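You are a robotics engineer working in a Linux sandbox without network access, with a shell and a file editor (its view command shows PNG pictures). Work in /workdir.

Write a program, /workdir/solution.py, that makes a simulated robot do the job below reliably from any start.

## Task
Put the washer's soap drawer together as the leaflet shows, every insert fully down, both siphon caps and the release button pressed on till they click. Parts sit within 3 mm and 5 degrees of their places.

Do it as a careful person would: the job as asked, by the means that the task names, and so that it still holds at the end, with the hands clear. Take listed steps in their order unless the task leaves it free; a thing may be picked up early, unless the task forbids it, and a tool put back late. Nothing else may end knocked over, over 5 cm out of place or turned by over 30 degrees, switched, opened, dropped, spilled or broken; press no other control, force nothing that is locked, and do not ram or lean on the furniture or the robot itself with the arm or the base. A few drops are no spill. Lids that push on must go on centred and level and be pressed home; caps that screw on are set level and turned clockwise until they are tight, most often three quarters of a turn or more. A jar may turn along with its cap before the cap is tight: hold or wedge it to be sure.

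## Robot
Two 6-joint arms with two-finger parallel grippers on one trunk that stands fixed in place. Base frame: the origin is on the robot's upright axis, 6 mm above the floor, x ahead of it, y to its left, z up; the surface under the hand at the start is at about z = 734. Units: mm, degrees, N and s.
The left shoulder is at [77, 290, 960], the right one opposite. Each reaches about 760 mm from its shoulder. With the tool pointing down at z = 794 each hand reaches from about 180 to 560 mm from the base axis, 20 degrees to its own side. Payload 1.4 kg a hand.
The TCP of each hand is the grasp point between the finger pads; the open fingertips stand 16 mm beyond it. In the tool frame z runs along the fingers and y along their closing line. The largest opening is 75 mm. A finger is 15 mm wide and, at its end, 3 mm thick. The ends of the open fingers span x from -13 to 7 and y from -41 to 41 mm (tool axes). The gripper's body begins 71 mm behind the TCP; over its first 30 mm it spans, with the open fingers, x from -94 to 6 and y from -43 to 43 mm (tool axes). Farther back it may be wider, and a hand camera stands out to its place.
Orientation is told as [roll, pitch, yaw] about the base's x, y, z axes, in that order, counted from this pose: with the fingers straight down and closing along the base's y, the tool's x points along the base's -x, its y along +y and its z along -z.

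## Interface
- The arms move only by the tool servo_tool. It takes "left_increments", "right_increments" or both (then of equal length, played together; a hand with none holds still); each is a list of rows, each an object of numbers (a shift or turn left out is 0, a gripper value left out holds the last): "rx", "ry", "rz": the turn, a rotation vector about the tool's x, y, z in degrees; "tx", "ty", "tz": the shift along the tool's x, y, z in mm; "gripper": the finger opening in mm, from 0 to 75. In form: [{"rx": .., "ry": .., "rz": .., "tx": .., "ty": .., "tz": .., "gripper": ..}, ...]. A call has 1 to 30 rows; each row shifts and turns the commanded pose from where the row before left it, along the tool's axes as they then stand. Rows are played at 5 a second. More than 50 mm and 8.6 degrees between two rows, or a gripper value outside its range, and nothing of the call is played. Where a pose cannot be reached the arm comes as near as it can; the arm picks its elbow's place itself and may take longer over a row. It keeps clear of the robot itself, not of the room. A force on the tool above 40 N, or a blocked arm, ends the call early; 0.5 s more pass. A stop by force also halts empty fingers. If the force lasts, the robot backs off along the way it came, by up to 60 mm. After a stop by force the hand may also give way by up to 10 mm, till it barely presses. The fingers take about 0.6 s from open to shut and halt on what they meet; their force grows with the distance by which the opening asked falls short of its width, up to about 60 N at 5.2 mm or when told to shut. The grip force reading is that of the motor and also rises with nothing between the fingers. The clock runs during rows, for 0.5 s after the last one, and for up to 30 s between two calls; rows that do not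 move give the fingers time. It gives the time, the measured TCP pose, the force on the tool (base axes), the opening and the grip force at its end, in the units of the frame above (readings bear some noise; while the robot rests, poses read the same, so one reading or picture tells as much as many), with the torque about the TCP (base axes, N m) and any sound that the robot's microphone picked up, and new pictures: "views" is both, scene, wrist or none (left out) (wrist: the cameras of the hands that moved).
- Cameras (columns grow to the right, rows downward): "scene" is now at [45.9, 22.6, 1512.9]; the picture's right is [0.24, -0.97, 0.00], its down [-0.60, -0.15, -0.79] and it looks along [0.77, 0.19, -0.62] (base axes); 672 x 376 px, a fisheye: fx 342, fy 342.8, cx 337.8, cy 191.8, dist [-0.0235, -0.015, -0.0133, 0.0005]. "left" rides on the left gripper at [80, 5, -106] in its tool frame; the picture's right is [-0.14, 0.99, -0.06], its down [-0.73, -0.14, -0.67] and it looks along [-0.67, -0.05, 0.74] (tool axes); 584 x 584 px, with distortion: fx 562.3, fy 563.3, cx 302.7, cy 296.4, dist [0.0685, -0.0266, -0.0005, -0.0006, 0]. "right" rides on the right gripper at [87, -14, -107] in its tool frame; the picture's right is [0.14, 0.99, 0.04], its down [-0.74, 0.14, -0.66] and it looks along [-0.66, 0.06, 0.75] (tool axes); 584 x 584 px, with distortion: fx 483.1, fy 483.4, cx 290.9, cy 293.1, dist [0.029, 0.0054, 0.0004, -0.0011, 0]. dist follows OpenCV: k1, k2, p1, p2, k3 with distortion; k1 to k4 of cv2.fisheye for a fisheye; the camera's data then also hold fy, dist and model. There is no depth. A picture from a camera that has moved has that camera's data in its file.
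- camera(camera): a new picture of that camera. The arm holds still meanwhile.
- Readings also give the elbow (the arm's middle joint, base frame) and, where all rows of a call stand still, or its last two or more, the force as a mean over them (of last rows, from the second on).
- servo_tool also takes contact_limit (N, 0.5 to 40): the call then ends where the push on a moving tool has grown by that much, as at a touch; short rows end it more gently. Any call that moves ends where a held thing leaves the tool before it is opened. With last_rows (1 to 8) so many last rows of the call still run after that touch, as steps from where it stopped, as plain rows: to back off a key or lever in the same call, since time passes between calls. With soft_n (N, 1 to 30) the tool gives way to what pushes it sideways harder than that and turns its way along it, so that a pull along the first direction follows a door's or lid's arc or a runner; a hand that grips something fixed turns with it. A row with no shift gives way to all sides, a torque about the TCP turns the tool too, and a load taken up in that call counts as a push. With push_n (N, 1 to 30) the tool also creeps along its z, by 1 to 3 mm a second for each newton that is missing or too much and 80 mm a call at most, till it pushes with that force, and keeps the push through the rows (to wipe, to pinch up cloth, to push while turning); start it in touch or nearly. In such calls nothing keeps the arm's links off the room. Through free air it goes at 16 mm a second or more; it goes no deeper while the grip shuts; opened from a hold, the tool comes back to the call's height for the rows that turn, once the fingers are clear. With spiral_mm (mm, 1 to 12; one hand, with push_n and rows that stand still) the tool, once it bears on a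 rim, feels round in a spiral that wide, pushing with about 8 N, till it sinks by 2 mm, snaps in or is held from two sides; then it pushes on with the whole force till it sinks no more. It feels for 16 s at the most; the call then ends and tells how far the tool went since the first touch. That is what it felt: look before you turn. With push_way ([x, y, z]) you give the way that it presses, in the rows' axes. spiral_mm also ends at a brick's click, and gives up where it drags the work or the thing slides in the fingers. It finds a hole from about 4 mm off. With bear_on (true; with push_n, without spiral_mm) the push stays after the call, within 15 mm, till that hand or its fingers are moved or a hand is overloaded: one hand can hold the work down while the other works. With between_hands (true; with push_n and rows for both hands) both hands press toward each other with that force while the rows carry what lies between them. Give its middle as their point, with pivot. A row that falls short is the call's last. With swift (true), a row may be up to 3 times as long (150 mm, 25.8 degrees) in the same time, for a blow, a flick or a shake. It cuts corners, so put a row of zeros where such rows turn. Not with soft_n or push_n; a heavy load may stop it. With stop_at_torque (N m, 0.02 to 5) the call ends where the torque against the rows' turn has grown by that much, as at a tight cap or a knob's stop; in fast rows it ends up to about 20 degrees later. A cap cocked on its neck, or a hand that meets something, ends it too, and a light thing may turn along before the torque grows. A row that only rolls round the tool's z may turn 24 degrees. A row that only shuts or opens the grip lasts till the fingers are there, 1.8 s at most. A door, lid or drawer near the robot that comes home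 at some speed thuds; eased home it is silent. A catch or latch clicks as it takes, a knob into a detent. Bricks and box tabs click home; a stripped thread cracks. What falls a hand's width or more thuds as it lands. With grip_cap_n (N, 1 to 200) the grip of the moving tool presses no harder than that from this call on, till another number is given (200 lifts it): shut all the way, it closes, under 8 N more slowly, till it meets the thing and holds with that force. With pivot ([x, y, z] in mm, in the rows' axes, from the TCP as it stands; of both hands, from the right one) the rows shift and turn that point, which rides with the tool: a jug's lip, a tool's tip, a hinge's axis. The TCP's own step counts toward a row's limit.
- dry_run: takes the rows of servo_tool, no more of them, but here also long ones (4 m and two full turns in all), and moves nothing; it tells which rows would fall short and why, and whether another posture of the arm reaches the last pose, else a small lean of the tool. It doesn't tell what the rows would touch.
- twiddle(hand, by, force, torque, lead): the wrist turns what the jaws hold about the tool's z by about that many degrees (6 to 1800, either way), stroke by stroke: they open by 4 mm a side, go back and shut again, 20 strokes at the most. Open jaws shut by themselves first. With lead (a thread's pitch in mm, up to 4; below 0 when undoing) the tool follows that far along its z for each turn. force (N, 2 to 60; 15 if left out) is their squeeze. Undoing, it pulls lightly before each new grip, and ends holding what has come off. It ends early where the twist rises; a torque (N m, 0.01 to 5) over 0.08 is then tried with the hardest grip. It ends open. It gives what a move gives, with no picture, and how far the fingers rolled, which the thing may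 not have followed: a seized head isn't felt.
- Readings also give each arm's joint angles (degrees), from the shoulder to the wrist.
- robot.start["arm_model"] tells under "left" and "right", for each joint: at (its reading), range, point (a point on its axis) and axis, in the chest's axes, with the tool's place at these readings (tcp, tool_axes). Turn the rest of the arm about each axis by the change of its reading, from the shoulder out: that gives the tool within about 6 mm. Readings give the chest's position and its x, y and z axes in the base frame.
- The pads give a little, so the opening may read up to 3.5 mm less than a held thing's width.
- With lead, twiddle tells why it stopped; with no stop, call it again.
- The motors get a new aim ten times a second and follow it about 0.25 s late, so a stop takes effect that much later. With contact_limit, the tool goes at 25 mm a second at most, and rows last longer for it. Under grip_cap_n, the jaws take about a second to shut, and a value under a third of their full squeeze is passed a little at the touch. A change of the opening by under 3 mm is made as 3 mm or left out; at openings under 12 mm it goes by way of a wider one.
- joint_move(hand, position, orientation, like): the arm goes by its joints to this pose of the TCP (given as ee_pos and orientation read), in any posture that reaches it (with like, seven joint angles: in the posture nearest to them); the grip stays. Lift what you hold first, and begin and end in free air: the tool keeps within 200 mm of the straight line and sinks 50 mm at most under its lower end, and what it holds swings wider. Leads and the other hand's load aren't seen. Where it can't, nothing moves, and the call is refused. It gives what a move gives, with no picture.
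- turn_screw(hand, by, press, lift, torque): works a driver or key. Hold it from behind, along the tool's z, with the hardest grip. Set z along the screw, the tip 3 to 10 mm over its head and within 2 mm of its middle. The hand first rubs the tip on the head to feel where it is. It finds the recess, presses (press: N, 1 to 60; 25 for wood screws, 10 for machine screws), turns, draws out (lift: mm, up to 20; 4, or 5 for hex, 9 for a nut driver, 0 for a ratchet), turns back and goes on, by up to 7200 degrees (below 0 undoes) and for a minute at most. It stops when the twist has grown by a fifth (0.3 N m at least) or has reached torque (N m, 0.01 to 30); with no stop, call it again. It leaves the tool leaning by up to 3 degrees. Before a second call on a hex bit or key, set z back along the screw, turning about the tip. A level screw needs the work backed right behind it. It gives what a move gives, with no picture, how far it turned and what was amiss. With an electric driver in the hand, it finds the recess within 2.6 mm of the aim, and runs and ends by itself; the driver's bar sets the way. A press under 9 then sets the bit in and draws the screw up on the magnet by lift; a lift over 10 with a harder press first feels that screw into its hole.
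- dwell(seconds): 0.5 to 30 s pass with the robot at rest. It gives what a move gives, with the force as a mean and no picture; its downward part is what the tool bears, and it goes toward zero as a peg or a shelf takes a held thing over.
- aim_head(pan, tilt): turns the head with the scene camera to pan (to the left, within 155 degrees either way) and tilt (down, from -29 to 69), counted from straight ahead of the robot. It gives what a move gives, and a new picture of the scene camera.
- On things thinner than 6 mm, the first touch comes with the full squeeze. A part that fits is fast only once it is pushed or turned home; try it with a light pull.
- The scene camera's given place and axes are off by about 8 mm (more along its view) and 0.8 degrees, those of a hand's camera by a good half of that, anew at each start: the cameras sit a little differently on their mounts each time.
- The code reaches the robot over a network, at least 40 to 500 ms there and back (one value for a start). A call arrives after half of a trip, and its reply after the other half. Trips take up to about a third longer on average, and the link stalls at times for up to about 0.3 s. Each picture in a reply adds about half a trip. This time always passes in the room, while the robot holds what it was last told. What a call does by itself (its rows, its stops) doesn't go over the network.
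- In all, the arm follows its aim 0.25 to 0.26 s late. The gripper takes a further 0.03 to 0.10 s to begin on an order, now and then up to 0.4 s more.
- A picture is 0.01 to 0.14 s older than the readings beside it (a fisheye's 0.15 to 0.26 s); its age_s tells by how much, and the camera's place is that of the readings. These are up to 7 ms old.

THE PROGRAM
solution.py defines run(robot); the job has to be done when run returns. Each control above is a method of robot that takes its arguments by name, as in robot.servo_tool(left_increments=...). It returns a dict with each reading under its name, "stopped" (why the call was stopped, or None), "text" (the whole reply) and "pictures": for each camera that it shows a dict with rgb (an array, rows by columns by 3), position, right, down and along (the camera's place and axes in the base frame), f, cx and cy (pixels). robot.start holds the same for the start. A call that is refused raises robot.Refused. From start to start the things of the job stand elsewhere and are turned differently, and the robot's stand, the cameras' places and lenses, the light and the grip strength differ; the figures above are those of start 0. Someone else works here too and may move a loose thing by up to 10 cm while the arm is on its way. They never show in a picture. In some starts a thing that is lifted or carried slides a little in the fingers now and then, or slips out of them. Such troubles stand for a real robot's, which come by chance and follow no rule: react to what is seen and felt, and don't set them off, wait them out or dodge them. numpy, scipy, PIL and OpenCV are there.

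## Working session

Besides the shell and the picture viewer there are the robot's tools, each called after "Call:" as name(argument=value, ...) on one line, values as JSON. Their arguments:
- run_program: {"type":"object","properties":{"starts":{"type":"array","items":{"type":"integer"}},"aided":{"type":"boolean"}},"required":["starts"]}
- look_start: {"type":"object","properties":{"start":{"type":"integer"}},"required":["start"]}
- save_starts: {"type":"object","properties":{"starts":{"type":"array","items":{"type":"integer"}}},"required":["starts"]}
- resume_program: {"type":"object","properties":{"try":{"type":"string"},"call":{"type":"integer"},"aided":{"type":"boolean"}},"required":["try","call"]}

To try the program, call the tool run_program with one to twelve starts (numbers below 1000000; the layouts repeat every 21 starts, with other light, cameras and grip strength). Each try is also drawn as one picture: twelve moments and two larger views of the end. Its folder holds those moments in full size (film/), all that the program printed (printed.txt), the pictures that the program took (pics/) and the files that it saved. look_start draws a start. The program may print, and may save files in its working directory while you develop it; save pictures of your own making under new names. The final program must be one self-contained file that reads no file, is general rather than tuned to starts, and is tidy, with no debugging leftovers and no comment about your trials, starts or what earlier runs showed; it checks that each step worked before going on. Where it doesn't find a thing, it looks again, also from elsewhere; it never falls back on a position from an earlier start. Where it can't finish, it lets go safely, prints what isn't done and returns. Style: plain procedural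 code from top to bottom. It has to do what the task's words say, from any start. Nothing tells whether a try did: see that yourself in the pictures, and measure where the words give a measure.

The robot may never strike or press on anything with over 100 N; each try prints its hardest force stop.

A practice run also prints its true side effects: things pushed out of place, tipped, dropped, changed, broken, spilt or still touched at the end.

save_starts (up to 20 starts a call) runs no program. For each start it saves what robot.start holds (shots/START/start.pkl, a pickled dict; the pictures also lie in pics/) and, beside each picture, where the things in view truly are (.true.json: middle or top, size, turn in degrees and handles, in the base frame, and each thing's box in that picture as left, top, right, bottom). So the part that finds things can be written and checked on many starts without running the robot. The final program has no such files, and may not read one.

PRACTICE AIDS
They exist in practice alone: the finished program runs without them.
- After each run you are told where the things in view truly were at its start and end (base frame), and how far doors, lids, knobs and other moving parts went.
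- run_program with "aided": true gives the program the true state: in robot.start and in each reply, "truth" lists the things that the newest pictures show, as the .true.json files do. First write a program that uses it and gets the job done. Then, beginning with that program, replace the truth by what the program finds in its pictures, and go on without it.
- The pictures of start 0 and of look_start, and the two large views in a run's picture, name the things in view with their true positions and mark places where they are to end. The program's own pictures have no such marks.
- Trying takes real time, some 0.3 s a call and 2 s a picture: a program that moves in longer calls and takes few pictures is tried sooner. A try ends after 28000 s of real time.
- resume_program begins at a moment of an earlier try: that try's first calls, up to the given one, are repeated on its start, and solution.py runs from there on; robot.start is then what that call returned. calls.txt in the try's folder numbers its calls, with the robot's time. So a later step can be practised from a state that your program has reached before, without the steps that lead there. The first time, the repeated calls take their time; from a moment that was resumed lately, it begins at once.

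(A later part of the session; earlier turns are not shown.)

Call:
run_program(starts=[14,15,16,17,18,19], aided=true)

```text
start 14: the program ran to its end; ended at 1792 s after 637 calls; force stops 0; side effects: none; picture: runs/023_start14/film.png
truly, at the start (base frame, mm): grey divider middle [542.0, 236.0, 781.0], turned -76.0 degrees; green liquid gate middle [445.0, 232.0, 781.0], turned -86.0 degrees; yellow strainer middle [492.0, -275.0, 781.0], turned 110.0 degrees; blue grille middle [615.0, -260.0, 762.0], turned -140.0 degrees; front panel middle [465.0, 327.0, 783.0], turned -88.0 degrees; blue siphon cap middle [604.0, 275.0, 758.0], turned 38.0 degrees; blue siphon cap middle [545.0, -149.0, 758.0], turned 46.0 degrees; orange release button middle [395.0, -247.0, 745.0], turned -35.0 degrees
truly, at the end (base frame, mm): grey divider middle [437.0, 73.0, 799.0], turned -86.0 degrees; green liquid gate middle [431.0, 94.0, 800.0], turned -94.0 degrees; yellow strainer middle [449.0, -58.0, 785.0], turned -86.0 degrees; blue grille middle [505.0, -25.0, 802.0], turned -86.0 degrees; front panel middle [464.0, 149.0, 784.0], turned -86.0 degrees; blue siphon cap middle [606.0, 278.0, 758.0], turned 80.0 degrees; orange release button middle [395.0, -247.0, 745.0], turned -35.0 degrees; soap drawer middle [473.0, 17.0, 774.0], turned -86.0 degrees; drawer work board middle [512.0, 32.0, 751.0], turned -86.0 degrees; soap drawer leaflet middle [800.0, 37.0, 871.0], turned -88.0 degrees
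FAILED divider the divider cannot be gripped where it lies
FAILED liquid gate the gate is not to be found
calls 637 pics 205 sim 1790 real 1878 wait 1197 mem 688

start 15: the program ran to its end; ended at 1821 s after 626 calls; force stops 0; side effects: none; picture: runs/023_start15/film.png
truly, at the start (base frame, mm): grey divider middle [426.0, 175.0, 791.0], turned 76.0 degrees; green liquid gate middle [551.0, 131.0, 791.0], turned 77.0 degrees; yellow strainer middle [386.0, -276.0, 791.0], turned 50.0 degrees; blue grille middle [631.0, -385.0, 770.0], turned 1.0 degrees; front panel middle [506.0, 274.0, 793.0], turned 88.0 degrees; blue siphon cap middle [563.0, -88.0, 768.0], turned 179.0 degrees; soap drawer middle [461.0, -78.0, 784.0], turned -90.0 degrees; drawer work board middle [501.0, -66.0, 761.0], turned -90.0 degrees
truly, at the end (base frame, mm): grey divider middle [491.0, -67.0, 795.0], turned 90.0 degrees; green liquid gate middle [425.0, -27.0, 810.0], turned 88.0 degrees; yellow strainer middle [432.0, -151.0, 795.0], turned -90.0 degrees; blue grille middle [491.0, -122.0, 811.0], turned 90.0 degrees; front panel middle [462.0, 54.0, 794.0], turned -90.0 degrees; blue siphon cap middle [563.0, -88.0, 768.0], turned 179.0 degrees; soap drawer middle [461.0, -78.0, 784.0], turned -90.0 degrees; drawer work board middle [501.0, -66.0, 761.0], turned -90.0 degrees; soap drawer leaflet middle [801.0, -71.0, 881.0], turned -91.0 degrees
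FAILED liquid gate the gate is not to be found
calls 626 pics 207 sim 1820 real 1965 wait 1222 mem 618

start 16: the program ran to its end; ended at 3101 s after 1343 calls; force stops 0; side effects: drawer front is still touched; picture: runs/023_start16/film.png
truly, at the start (base frame, mm): grey divider middle [454.0, 185.0, 781.0], turned 87.0 degrees; green liquid gate middle [559.0, 179.0, 781.0], turned -93.0 degrees; yellow strainer middle [450.0, -231.0, 781.0], turned 92.0 degrees; blue grille middle [587.0, -369.0, 761.0], turned 42.0 degrees; front panel middle [424.0, 257.0, 783.0], turned -72.0 degrees; blue siphon cap middle [612.0, 32.0, 758.0], turned -154.0 degrees; blue siphon cap middle [630.0, -190.0, 746.0], turned 14.0 degrees; orange release button middle [390.0, -344.0, 757.0], turned 80.0 degrees; soap drawer middle [466.0, -48.0, 774.0], turned -93.0 degrees; drawer work board middle [506.0, -38.0, 751.0], turned -93.0 degrees
truly, at the end (base frame, mm): grey divider middle [473.0, 89.0, 779.0], turned 87.0 degrees; green liquid gate middle [460.0, 137.0, 751.0], turned -1.0 degrees; yellow strainer middle [434.0, -120.0, 785.0], turned 86.0 degrees; blue grille middle [494.0, -95.0, 801.0], turned 87.0 degrees; front panel middle [466.0, 87.0, 830.0], turned -93.0 degrees; blue siphon cap middle [613.0, 28.0, 758.0], turned -116.0 degrees; blue siphon cap middle [319.0, -146.0, 746.0], turned 93.0 degrees; orange release button middle [392.0, -344.0, 757.0], turned 80.0 degrees; soap drawer middle [468.0, -49.0, 774.0], turned -93.0 degrees; drawer work board middle [508.0, -39.0, 751.0], turned -93.0 degrees; soap drawer leaflet middle [781.0, -51.0, 871.0], turned -93.0 degrees
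FAILED divider the divider cannot be gripped where it lies
FAILED liquid gate the gate is not to be found
ine 1931, in feel_in
    if bearing is None or not looks_left or not take_aim(robot, cameras, 3):
                                                ~~~~~~~~^^^^^^^^^^^^^^^^^^^
  File "solution.py", line 1864, in take_aim
    views = views_of(robot, cameras, apply(tool_now(hand) @ part["in_hand"], 5 * Z))
  File "solution.py", line 1856, in views_of
    return [view for view in [hand_view(robot, camera) for camera in cameras] if shows_drawer(view, point)]
                              ~~~~~~~~~^^^^^^^^^^^^^^^
  File "solution.py", line 1084, in hand_view
    view = make_view(robot.camera(camera=hand)["pictures"][hand])
                     ~~~~~~~~~~~~^^^^^^^^^^^^^
  File "solution.py", line 2134, in call
    if DEV['calls']>3500 or time.time()-DEV['t0']>3600: raise SystemError('budget')
                                                        ^^^^^^^^^^^^^^^^^^^^^^^^^^^
SystemError: budget

calls 1343 pics 473 sim 3101 real 3600 wait 2502 mem 550

start 17: the program ran to its end; ended at 2260 s after 792 calls; force stops 0; side effects: none; picture: runs/023_start17/film.png
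truly, at the start (base frame, mm): grey divider middle [444.0, 116.0, 779.0], turned 93.0 degrees; green liquid gate middle [565.0, 148.0, 779.0], turned 95.0 degrees; yellow strainer middle [515.0, -278.0, 779.0], turned -132.0 degrees; blue grille middle [604.0, -393.0, 760.0], turned 167.0 degrees; front panel middle [445.0, 175.0, 781.0], turned -64.0 degrees; blue siphon cap middle [569.0, 108.0, 756.0], turned 84.0 degrees; blue siphon cap middle [516.0, 98.0, 756.0], turned 101.0 degrees; orange release button middle [502.0, -445.0, 743.0], turned 19.0 degrees; soap drawer middle [507.0, -90.0, 772.0], turned -85.0 degrees; drawer work board middle [546.0, -75.0, 749.0], turned -85.0 degrees
truly, at the end (base frame, mm): green liquid gate middle [469.0, -25.0, 775.0], turned -15.0 degrees; yellow strainer middle [484.0, -166.0, 783.0], turned -85.0 degrees; blue grille middle [219.0, 86.0, 748.0], turned 150.0 degrees; front panel middle [480.0, 93.0, 759.0], turned 176.0 degrees; blue siphon cap middle [326.0, 147.0, 744.0], turned -121.0 degrees; blue siphon cap middle [327.0, 1.0, 744.0], turned -134.0 degrees; orange release button middle [502.0, -445.0, 743.0], turned 19.0 degrees; soap drawer middle [507.0, -90.0, 772.0], turned -85.0 degrees; drawer work board middle [546.0, -75.0, 749.0], turned -85.0 degrees; soap drawer leaflet middle [823.0, -119.0, 869.0], turned -93.0 degrees
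FAILED grille the grille cannot be gripped where it lies
FAILED liquid gate the liquid gate cannot be gripped where it lies
FAILED front panel the front panel cannot be gripped where it lies
calls 792 pics 252 sim 2260 real 2482 wait 1474 mem 548

start 18: the program ran to its end; ended at 1721 s after 617 calls; force stops 0; side effects: none; picture: runs/023_start18/film.png
truly, at the start (base frame, mm): grey divider middle [445.0, 179.0, 785.0], turned 95.0 degrees; green liquid gate middle [530.0, 228.0, 785.0], turned 109.0 degrees; yellow strainer middle [430.0, -226.0, 785.0], turned -147.0 degrees; blue grille middle [596.0, -203.0, 766.0], turned 79.0 degrees; front panel middle [532.0, 282.0, 787.0], turned -113.0 degrees; blue siphon cap middle [637.0, -105.0, 762.0], turned 122.0 degrees; blue siphon cap middle [545.0, -364.0, 762.0], turned -45.0 degrees; orange release button middle [520.0, -297.0, 761.0], turned -178.0 degrees
truly, at the end (base frame, mm): grey divider middle [509.0, 10.0, 779.0], turned 26.0 degrees; green liquid gate middle [453.0, 5.0, 789.0], turned 94.0 degrees; yellow strainer middle [460.0, -104.0, 789.0], turned -86.0 degrees; blue grille middle [630.0, -118.0, 766.0], turned 95.0 degrees; front panel middle [475.0, 103.0, 788.0], turned -86.0 degrees; blue siphon cap middle [720.0, -108.0, 750.0], turned 176.0 degrees; soap drawer middle [484.0, -29.0, 778.0], turned -86.0 degrees; drawer work board middle [524.0, -15.0, 755.0], turned -86.0 degrees; soap drawer leaflet middle [821.0, 11.0, 875.0], turned -86.0 degrees
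FAILED divider the divider cannot be gripped where it lies
FAILED grille the grille cannot be gripped where it lies
calls 617 pics 225 sim 1720 real 1891 wait 1118 mem 616

start 19: the program ran to its end; ended at 848 s after 415 calls; force stops 0; side effects: none; picture: runs/023_start19/film.png
truly, at the start (base frame, mm): grey divider middle [408.0, 287.0, 782.0], turned 100.0 degrees; green liquid gate middle [515.0, 284.0, 782.0], turned 97.0 degrees; yellow strainer middle [492.0, -153.0, 782.0], turned -175.0 degrees; blue grille middle [562.0, -240.0, 763.0], turned 167.0 degrees; front panel middle [455.0, 319.0, 784.0], turned -100.0 degrees; blue siphon cap middle [592.0, -69.0, 759.0], turned 80.0 degrees; blue siphon cap middle [554.0, -95.0, 759.0], turned 96.0 degrees; orange release button middle [452.0, -297.0, 758.0], turned -43.0 degrees
truly, at the end (base frame, mm): grey divider middle [504.0, 61.0, 786.0], turned 97.0 degrees; green liquid gate middle [443.0, 78.0, 786.0], turned 97.0 degrees; yellow strainer middle [456.0, -31.0, 786.0], turned 97.0 degrees; blue grille middle [510.0, 4.0, 803.0], turned 97.0 degrees; front panel middle [460.0, 176.0, 785.0], turned -83.0 degrees; soap drawer middle [476.0, 45.0, 775.0], turned -83.0 degrees; drawer work board middle [514.0, 62.0, 752.0], turned -83.0 degrees; soap drawer leaflet middle [774.0, 108.0, 872.0], turned -78.0 degrees
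calls 415 pics 87 sim 847 real 1004 wait 782 mem 550
```

```bash
cd /workdir; for d in runs/023_*; do echo "== $d"; grep -E "DROP|PLAN|TROUBLE|FAILED|RESULT|offered|!! [^N]" $d/log.txt | sed -E 's/\[[-0-9. ]*\] *\[[-0-9. ]*\]$//' | cut -c1-90 | awk '{k=$0; sub(/^[0-9\/]+ /,"",k); if(k!=p) print; p=k}' | head -42; done
```

```text
== runs/023_start14
31/14 PLAN divider divider left True False 29.0 [-20, -20] 
43/15 DROP divider 0.76
47/15 TROUBLE the divider is not where it should be
58/20 PLAN divider divider right True False 29.0 [-54, -45] 
67/21 TROUBLE the fingers missed the divider
73/24 TROUBLE the divider cannot be gripped where it lies
79/27 PLAN divider divider right True False 29.0 [-53, -55] 
92/28 TROUBLE the fingers missed the divider
94/29 TROUBLE the divider cannot be gripped where it lies
100/32 FAILED the divider cannot be gripped where it lies
102/33 PLAN grille grille right True False 38.0 [-25, -25] 
114/34 DROP grille 0.54
118/34 TROUBLE the grille is not where it should be
127/38 PLAN grille grille right True True 72.5 [-20, 30] 
144/41 offered 0.75 541 [-0.8 -1.7 -0.9 -0.7  0.  -0.3]
154/43 offered 0.74 505 [1.8 1.4 1.2 0.1 0.  0.4]
164/45 offered 0.74 523 [ 1.7 -1.   1.9 -0.2 -0.2 -0. ]
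172/45 TROUBLE the grille could not be passed to the other hand
184/47 PLAN grille grille right True False 38.0 [-20, -20] 
225/58 RESULT grille 0.75 
227/59 PLAN liquid gate gate left True False 29.0 [-5, -5] 
240/60 DROP gate 0.76
244/60 TROUBLE the gate is not where it should be
277/75 TROUBLE the gate is not to be found
481/168 FAILED the gate is not to be found
483/169 PLAN strainer strainer right True False 30.0 [-5, -5] 
493/170 DROP strainer 0.77
497/170 TROUBLE the strainer is not where it should be
506/174 PLAN strainer strainer right True False 30.0 [-5, -5] 
545/183 RESULT strainer 0.55 
547/184 PLAN front panel panel left True False 40.0 [0, 0] 
556/185 DROP panel 0.18
560/185 TROUBLE the panel is not where it should be
569/189 PLAN front panel panel left True False 40.0 [0, 0] 
580/190 !! stopped in row 7 (left hand): the held thing left the tool; the commanded pose 
580/190 TROUBLE the left arm was stopped: stopped in row 7 (left hand): the held thing lef
580/190 TROUBLE the panel is not where it should be
591/194 PLAN front panel panel left True False 40.0 [0, 0] 
637/205 RESULT front panel 0.7 
== runs/023_start15
31/14 PLAN divider divider left True False 29.0 [-30, -30] 
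41/15 DROP divider 0.44
45/15 TROUBLE the divider is not where it should be
54/19 PLAN divider divider right True False 15.0 [-30, -30] 
92/26 RESULT divider 0.59 
94/27 PLAN grille grille right True False 38.0 [-28, -40] 
105/28 DROP grille 0.2
109/28 TROUBLE the grille is not where it should be
118/32 PLAN grille grille right True False 38.0 [-22, -20] 
151/41 RESULT grille 0.7 
153/42 PLAN liquid gate gate left True False 29.0 [-20, -20] 
165/43 DROP gate 0.91
169/43 TROUBLE the gate is not where it should be
213/64 TROUBLE the gate is not to be found
355/131 TROUBLE the gate is not where it should be
395/150 TROUBLE the gate is not to be found
431/167 FAILED the gate is not to be found
433/168 PLAN strainer strainer right True False 30.0 [0, 0] 
442/169 DROP strainer 0.54
446/169 TROUBLE the strainer is not where it should be
455/173 PLAN strainer strainer right False False 30.0 [30, -55] 
476/176 PLAN strainer strainer right True False 30.0 [-15, -15] 
516/185 RESULT strainer 0.56 
518/186 PLAN front panel panel left False False 40.0 [-5, -5] 
542/189 PLAN front panel panel left True False 40.0 [-10, -10] 
554/190 DROP panel 0.14
558/190 TROUBLE the panel is not where it should be
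568/194 PLAN front panel panel right True True 75.0 [-15, 0] 
581/197 offered 0.76 167 [ 1.2 -3.4  1.8  0.2  0.3 -0.2]
626/207 RESULT front panel 0.75 
== runs/023_start16
31/14 PLAN divider divider left True False 29.0 [-30, -30] 
42/15 DROP divider 0.44
46/15 TROUBLE the divider is not where it should be
78/30 PLAN divider cap right False False 54.0 [-30, 0] 
93/31 TROUBLE the fingers missed the cap
99/34 PLAN divider cap right False False 54.0 [-30, 0] 
126/39 TROUBLE the divider is not where it should be
162/55 TROUBLE the divider cannot be gripped where it lies
170/59 FAILED the divider cannot be gripped where it lies
172/60 PLAN grille grille right True False 38.0 [-20, -20] 
186/61 DROP grille 0.2
190/61 TROUBLE the grille is not where it should be
199/65 PLAN grille grille right True False 38.0 [-15, -15] 
201/66 TROUBLE the grille is not where it should be
210/70 PLAN grille grille right True False 38.0 [-5, -5] 
254/79 RESULT grille 0.77 
257/80 PLAN liquid gate gate left True False 29.0 [-15, -15] 
271/81 DROP gate 0.44
275/81 TROUBLE the gate is not where it should be
501/190 TROUBLE the gate is not to be found
762/317 FAILED the gate is not to be found
764/318 PLAN strainer strainer right True False 30.0 [0, 0] 
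776/319 DROP strainer 0.76
780/319 TROUBLE the strainer is not where it should be
789/323 PLAN strainer strainer right True True 75.0 [0, 90] 
801/326 offered 0.74 278 [-1.2 -3.7  0.6  0.3  0.  -0.1]
821/328 PLAN strainer strainer right True False 30.0 [0, 0] 
862/337 RESULT strainer 0.65 
864/338 PLAN front panel panel left True False 40.0 [-10, -10] 
875/339 DROP panel 0.18
879/339 TROUBLE the panel is not where it should be
888/343 PLAN front panel panel left True False 40.0 [-10, -10] 
896/344 TROUBLE the fingers missed the panel
898/345 PLAN front panel panel left True False 40.0 [-10, -10] 
1170/426 TROUBLE the front panel does not go in
1180/428 PLAN front panel panel left True False 40.0 [-10, -10] 
== runs/023_start17
31/14 PLAN divider divider right True False 29.0 [-35, -35] 
44/15 DROP divider 0.28
48/15 TROUBLE the divider is not where it should be
57/19 PLAN divider divider left True True 75.0 [0, 90] 
75/22 offered 0.73 175 [ 0.6 -0.1  1.3 -0.2  0.5  0.2]
106/28 RESULT divider 0.6 
108/29 PLAN grille grille right True False 38.0 [-25, -25] 
121/30 DROP grille 0.53
125/30 TROUBLE the grille is not where it should be
186/60 TROUBLE the grille is not to be found
225/79 PLAN grille strainer right False False 22.0 [-20, -20] 
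231/80 !! stopped in row 4 (right hand): the held thing left the tool; the commanded pose 
231/80 TROUBLE the right arm was stopped: stopped in row 4 (right hand): the held thing le
239/83 TROUBLE the grille is not where it should be
346/135 PLAN grille grille right True True 75.0 [-39, -90] 
359/138 offered 0.72 515 [-2.1 -0.4 -1.5  0.8 -0.3  0.1]
385/140 TROUBLE the grille cannot be gripped where it lies
389/142 FAILED the grille cannot be gripped where it lies
391/143 PLAN liquid gate gate left True False 29.0 [-30, -30] 
405/144 DROP gate 0.76
409/144 TROUBLE the gate is not where it should be
471/171 TROUBLE the gate is not to be found
510/189 PLAN liquid gate gate right True False 29.0 [-35, -15] 
529/192 TROUBLE the gate is not to be seen in the hand
541/195 PLAN liquid gate gate right True False 29.0 [-11, -10] 
552/196 !! stopped in row 12 (right hand): the held thing left the tool; the commanded pos
552/196 TROUBLE the right arm was stopped: stopped in row 12 (right hand): the held thing 
552/196 TROUBLE the gate is not where it should be
581/207 PLAN liquid gate cap left False False 42.0 [-10, -10] 
615/212 TROUBLE the liquid gate cannot be gripped where it lies
619/214 FAILED the liquid gate cannot be gripped where it lies
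625/217 TROUBLE the strainer is not where it should be
634/221 PLAN strainer strainer left True True 69.6 [-15, 75] 
647/222 TROUBLE the left hand cannot reach its goal
658/224 PLAN strainer strainer left False False 30.0 [-35, 50] 
682/227 PLAN strainer strainer right True False 30.0 [-20, -20] 
723/236 RESULT strainer 0.59 
725/237 PLAN front panel panel left True False 40.0 [-15, -15] 
739/238 DROP panel 0.93
743/238 TROUBLE the panel is not where it should be
754/243 PLAN front panel cap left False False 42.0 [-5, -5] 
780/246 TROUBLE the front panel cannot be gripped where it lies
== runs/023_start18
31/14 PLAN divider divider left True False 29.0 [-30, -30] 
42/15 DROP divider 0.44
46/15 TROUBLE the divider is not where it should be
59/21 TROUBLE the divider cannot be gripped where it lies
79/31 FAILED the divider cannot be gripped where it lies
81/32 PLAN grille grille right True False 38.0 [15, 15] 
92/33 DROP grille 0.46
96/33 TROUBLE the grille is not where it should be
110/39 TROUBLE the grille cannot be gripped where it lies
135/51 FAILED the grille cannot be gripped where it lies
137/52 PLAN liquid gate gate left True False 29.0 [-15, -15] 
149/53 DROP gate 0.76
153/53 TROUBLE the gate is not where it should be
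196/72 TROUBLE the gate is not to be found
442/186 PLAN liquid gate gate left True False 29.0 [-55, -15] 
484/193 RESULT liquid gate 0.59 
486/194 PLAN strainer strainer right True False 30.0 [-5, -5] 
496/195 DROP strainer 0.4
501/195 TROUBLE the strainer is not where it should be
510/199 PLAN strainer strainer right True False 30.0 [-5, -5] 
548/208 RESULT strainer 0.62 
550/209 PLAN front panel panel left True False 40.0 [-10, -10] 
560/210 DROP panel 0.94
564/210 TROUBLE the panel is not where it should be
573/214 PLAN front panel panel left True False 40.0 [-5, -5] 
617/225 RESULT front panel 0.66 
== runs/023_start19
31/14 PLAN divider divider left True False 21.0 [-15, -15] 
44/15 DROP divider 0.06
48/15 TROUBLE the divider is not where it should be
57/19 PLAN divider divider left True False 29.0 [-17, -15] 
96/26 RESULT divider 0.71 
98/27 PLAN grille grille right True False 58.0 [-25, -25] 
109/28 DROP grille 0.76
113/28 TROUBLE the grille is not where it should be
122/32 PLAN grille grille right True False 58.0 [-44, -25] 
169/41 RESULT grille 0.7 
171/42 PLAN liquid gate gate left True False 11.0 [-10, -10] 
188/43 DROP gate 0.06
193/43 TROUBLE the gate is not where it should be
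202/47 PLAN liquid gate gate left True False 29.0 [-5, -5] 
237/54 RESULT liquid gate 0.64 
239/55 PLAN strainer strainer right True False 30.0 [-10, -10] 
248/56 TROUBLE the right arm was stopped: out of reach
263/58 PLAN strainer strainer right True False 30.0 [-10, -10] 
298/65 RESULT strainer 0.48 
300/66 PLAN front panel panel left True False 40.0 [0, 0] 
313/67 DROP panel 0.18
317/67 TROUBLE the panel is not where it should be
326/71 PLAN front panel panel left True True 75.0 [0, 0] 
341/72 TROUBLE there is no free way for the right hand
353/74 PLAN front panel panel right True True 75.0 [0, 0] 
368/77 offered 0.86 144 [-3.8 -2.1  1.  -0.1  0.5 -1.5]
415/87 RESULT front panel 0.7 
```

```bash
cd /workdir && ls && wc -l src/*.py && cat build.py && cat dev/tail.py && cat dev/x_a.py
```

```text
build.py
dev
pics
runs
shots
solution.py
src
start0
survey.py
   111 src/a_kin.py
   268 src/b_vision.py
    92 src/c_things.py
   291 src/d_plan.py
   275 src/e_arm.py
   269 src/f_look.py
   303 src/g_find.py
   188 src/h_handle.py
   211 src/i_insert.py
    77 src/z_run.py
  2085 total
"""build.py [dev/x_name.py | dev | final]"""
import glob,sys,re
mode=sys.argv[1]
src=''.join(open(f).read() for f in sorted(glob.glob('/workdir/src/*.py'))).rstrip()+'\n'
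if mode=='final':
    src=''.join(l for l in src.splitlines(True) if not re.match(r'\s*(log|checkpoint|keep)\(',l))
else:
    src+='\n\n'+(open(mode).read() if mode!='dev' else '')+open('/workdir/dev/tail.py').read()
    if len(sys.argv)>2: src+='\nRESUME=%r\n'%open(sys.argv[2],'rb').read()
compile(src,'solution.py','exec');open('/workdir/solution.py','w').write(src);print(len(src.splitlines()),'lines')

import pickle,time,faulthandler,traceback,zlib
np.set_printoptions(precision=1,suppress=True,linewidth=200)
RESUME=None;DEV={'calls':0,'pics':0,'t':0,'replies':[],'kept':[],'wait':0}
def log(*a):
    print('%d/%d'%(DEV['calls'],DEV['pics']),*[round(float(x),2) if isinstance(x,(float,np.floating)) else x for x in a],file=DEV['log'],flush=True)
def slim(x):
    if isinstance(x,dict) and 'gx' in x:
        return {k:(('z',zlib.compress(v.tobytes()),v.shape) if k=='range' else v) for k,v in x.items() if k not in('gx','gy','rgb','maps','blur','colours','ballot')}
    if isinstance(x,(list,tuple)): return type(x)(slim(y) for y in x)
    return x
def keep(tag,*a):
    DEV['kept'].append(pickle.loads(pickle.dumps((tag,DEV['calls'])+tuple(slim(x) for x in a))))
def checkpoint(tag):
    log('checkpoint',tag)
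    pickle.dump((tag,ARMS,{k:slim(v) for k,v in WORLD.items()}),open('state_%04d.pkl'%DEV['calls'],'wb'))
_make_view=make_view
def make_view(picture):
    return dict(_make_view(picture),pic=picture.get('pic',0))
class Proxy:
    def __init__(s,r): s.r=r;s.start=r.start;s.Refused=r.Refused
    def __getattr__(s,name):
        def call(**kw):
            faulthandler.dump_traceback_later(400,exit=True,file=DEV['log'])
            if DEV['calls']>3500 or time.time()-DEV['t0']>3600: raise SystemError('budget')
            t=time.time();DEV['calls']+=1;r=getattr(s.r,name)(**kw);DEV['wait']+=time.time()-t
            for p in r.get('pictures',{}).values(): DEV['pics']+=1;p['pic']=DEV['pics']
            DEV['t']=r.get('time_s',DEV['t'])
            DEV['replies'].append((name,{h:ARMS[h].get('aim') for h in HANDS},[k for k in kw],{k:v for k,v in r.items() if k not in('pictures',)}))
            snd=[l for l in r.get('text','').splitlines() if 'sound' in l.lower() or 'heard' in l.lower()]
            if r.get('stopped') or snd: log('!!',r.get('stopped'),snd)
            return r
        return call
_run=run
def run(robot):
    DEV.update(log=open('log.txt','w'),t0=time.time())
    faulthandler.dump_traceback_later(400,exit=True,file=DEV['log'])
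    try:
        if RESUME:
            tag,a,w=pickle.loads(RESUME);w['views']=[];WORLD.update(w)
            for h in HANDS: ARMS[h].update(a[h])
            resume(Proxy(robot),tag)
        else: _run(Proxy(robot))
    except Exception: print(traceback.format_exc()[-900:])
    finally:
        faulthandler.cancel_dump_traceback_later()
        pickle.dump(DEV['replies'],open('replies.pkl','wb'));pickle.dump(DEV['kept'],open('kept.pkl','wb'))
        print('calls %d pics %d sim %.0f real %.0f wait %.0f mem %d'%(DEV['calls'],DEV['pics'],DEV['t'],time.time()-DEV['t0'],DEV['wait'],__import__('resource').getrusage(0).ru_maxrss/1000))
ONLY=None
def resume(robot,tag):
    for a in ARMS.values(): a.setdefault('mend',(np.zeros(3),np.zeros(6)))
    names=[s['name'] for s in STEPS]
    for n in ONLY or range(names.index(tag),8): do_step(robot,STEPS[n])
```

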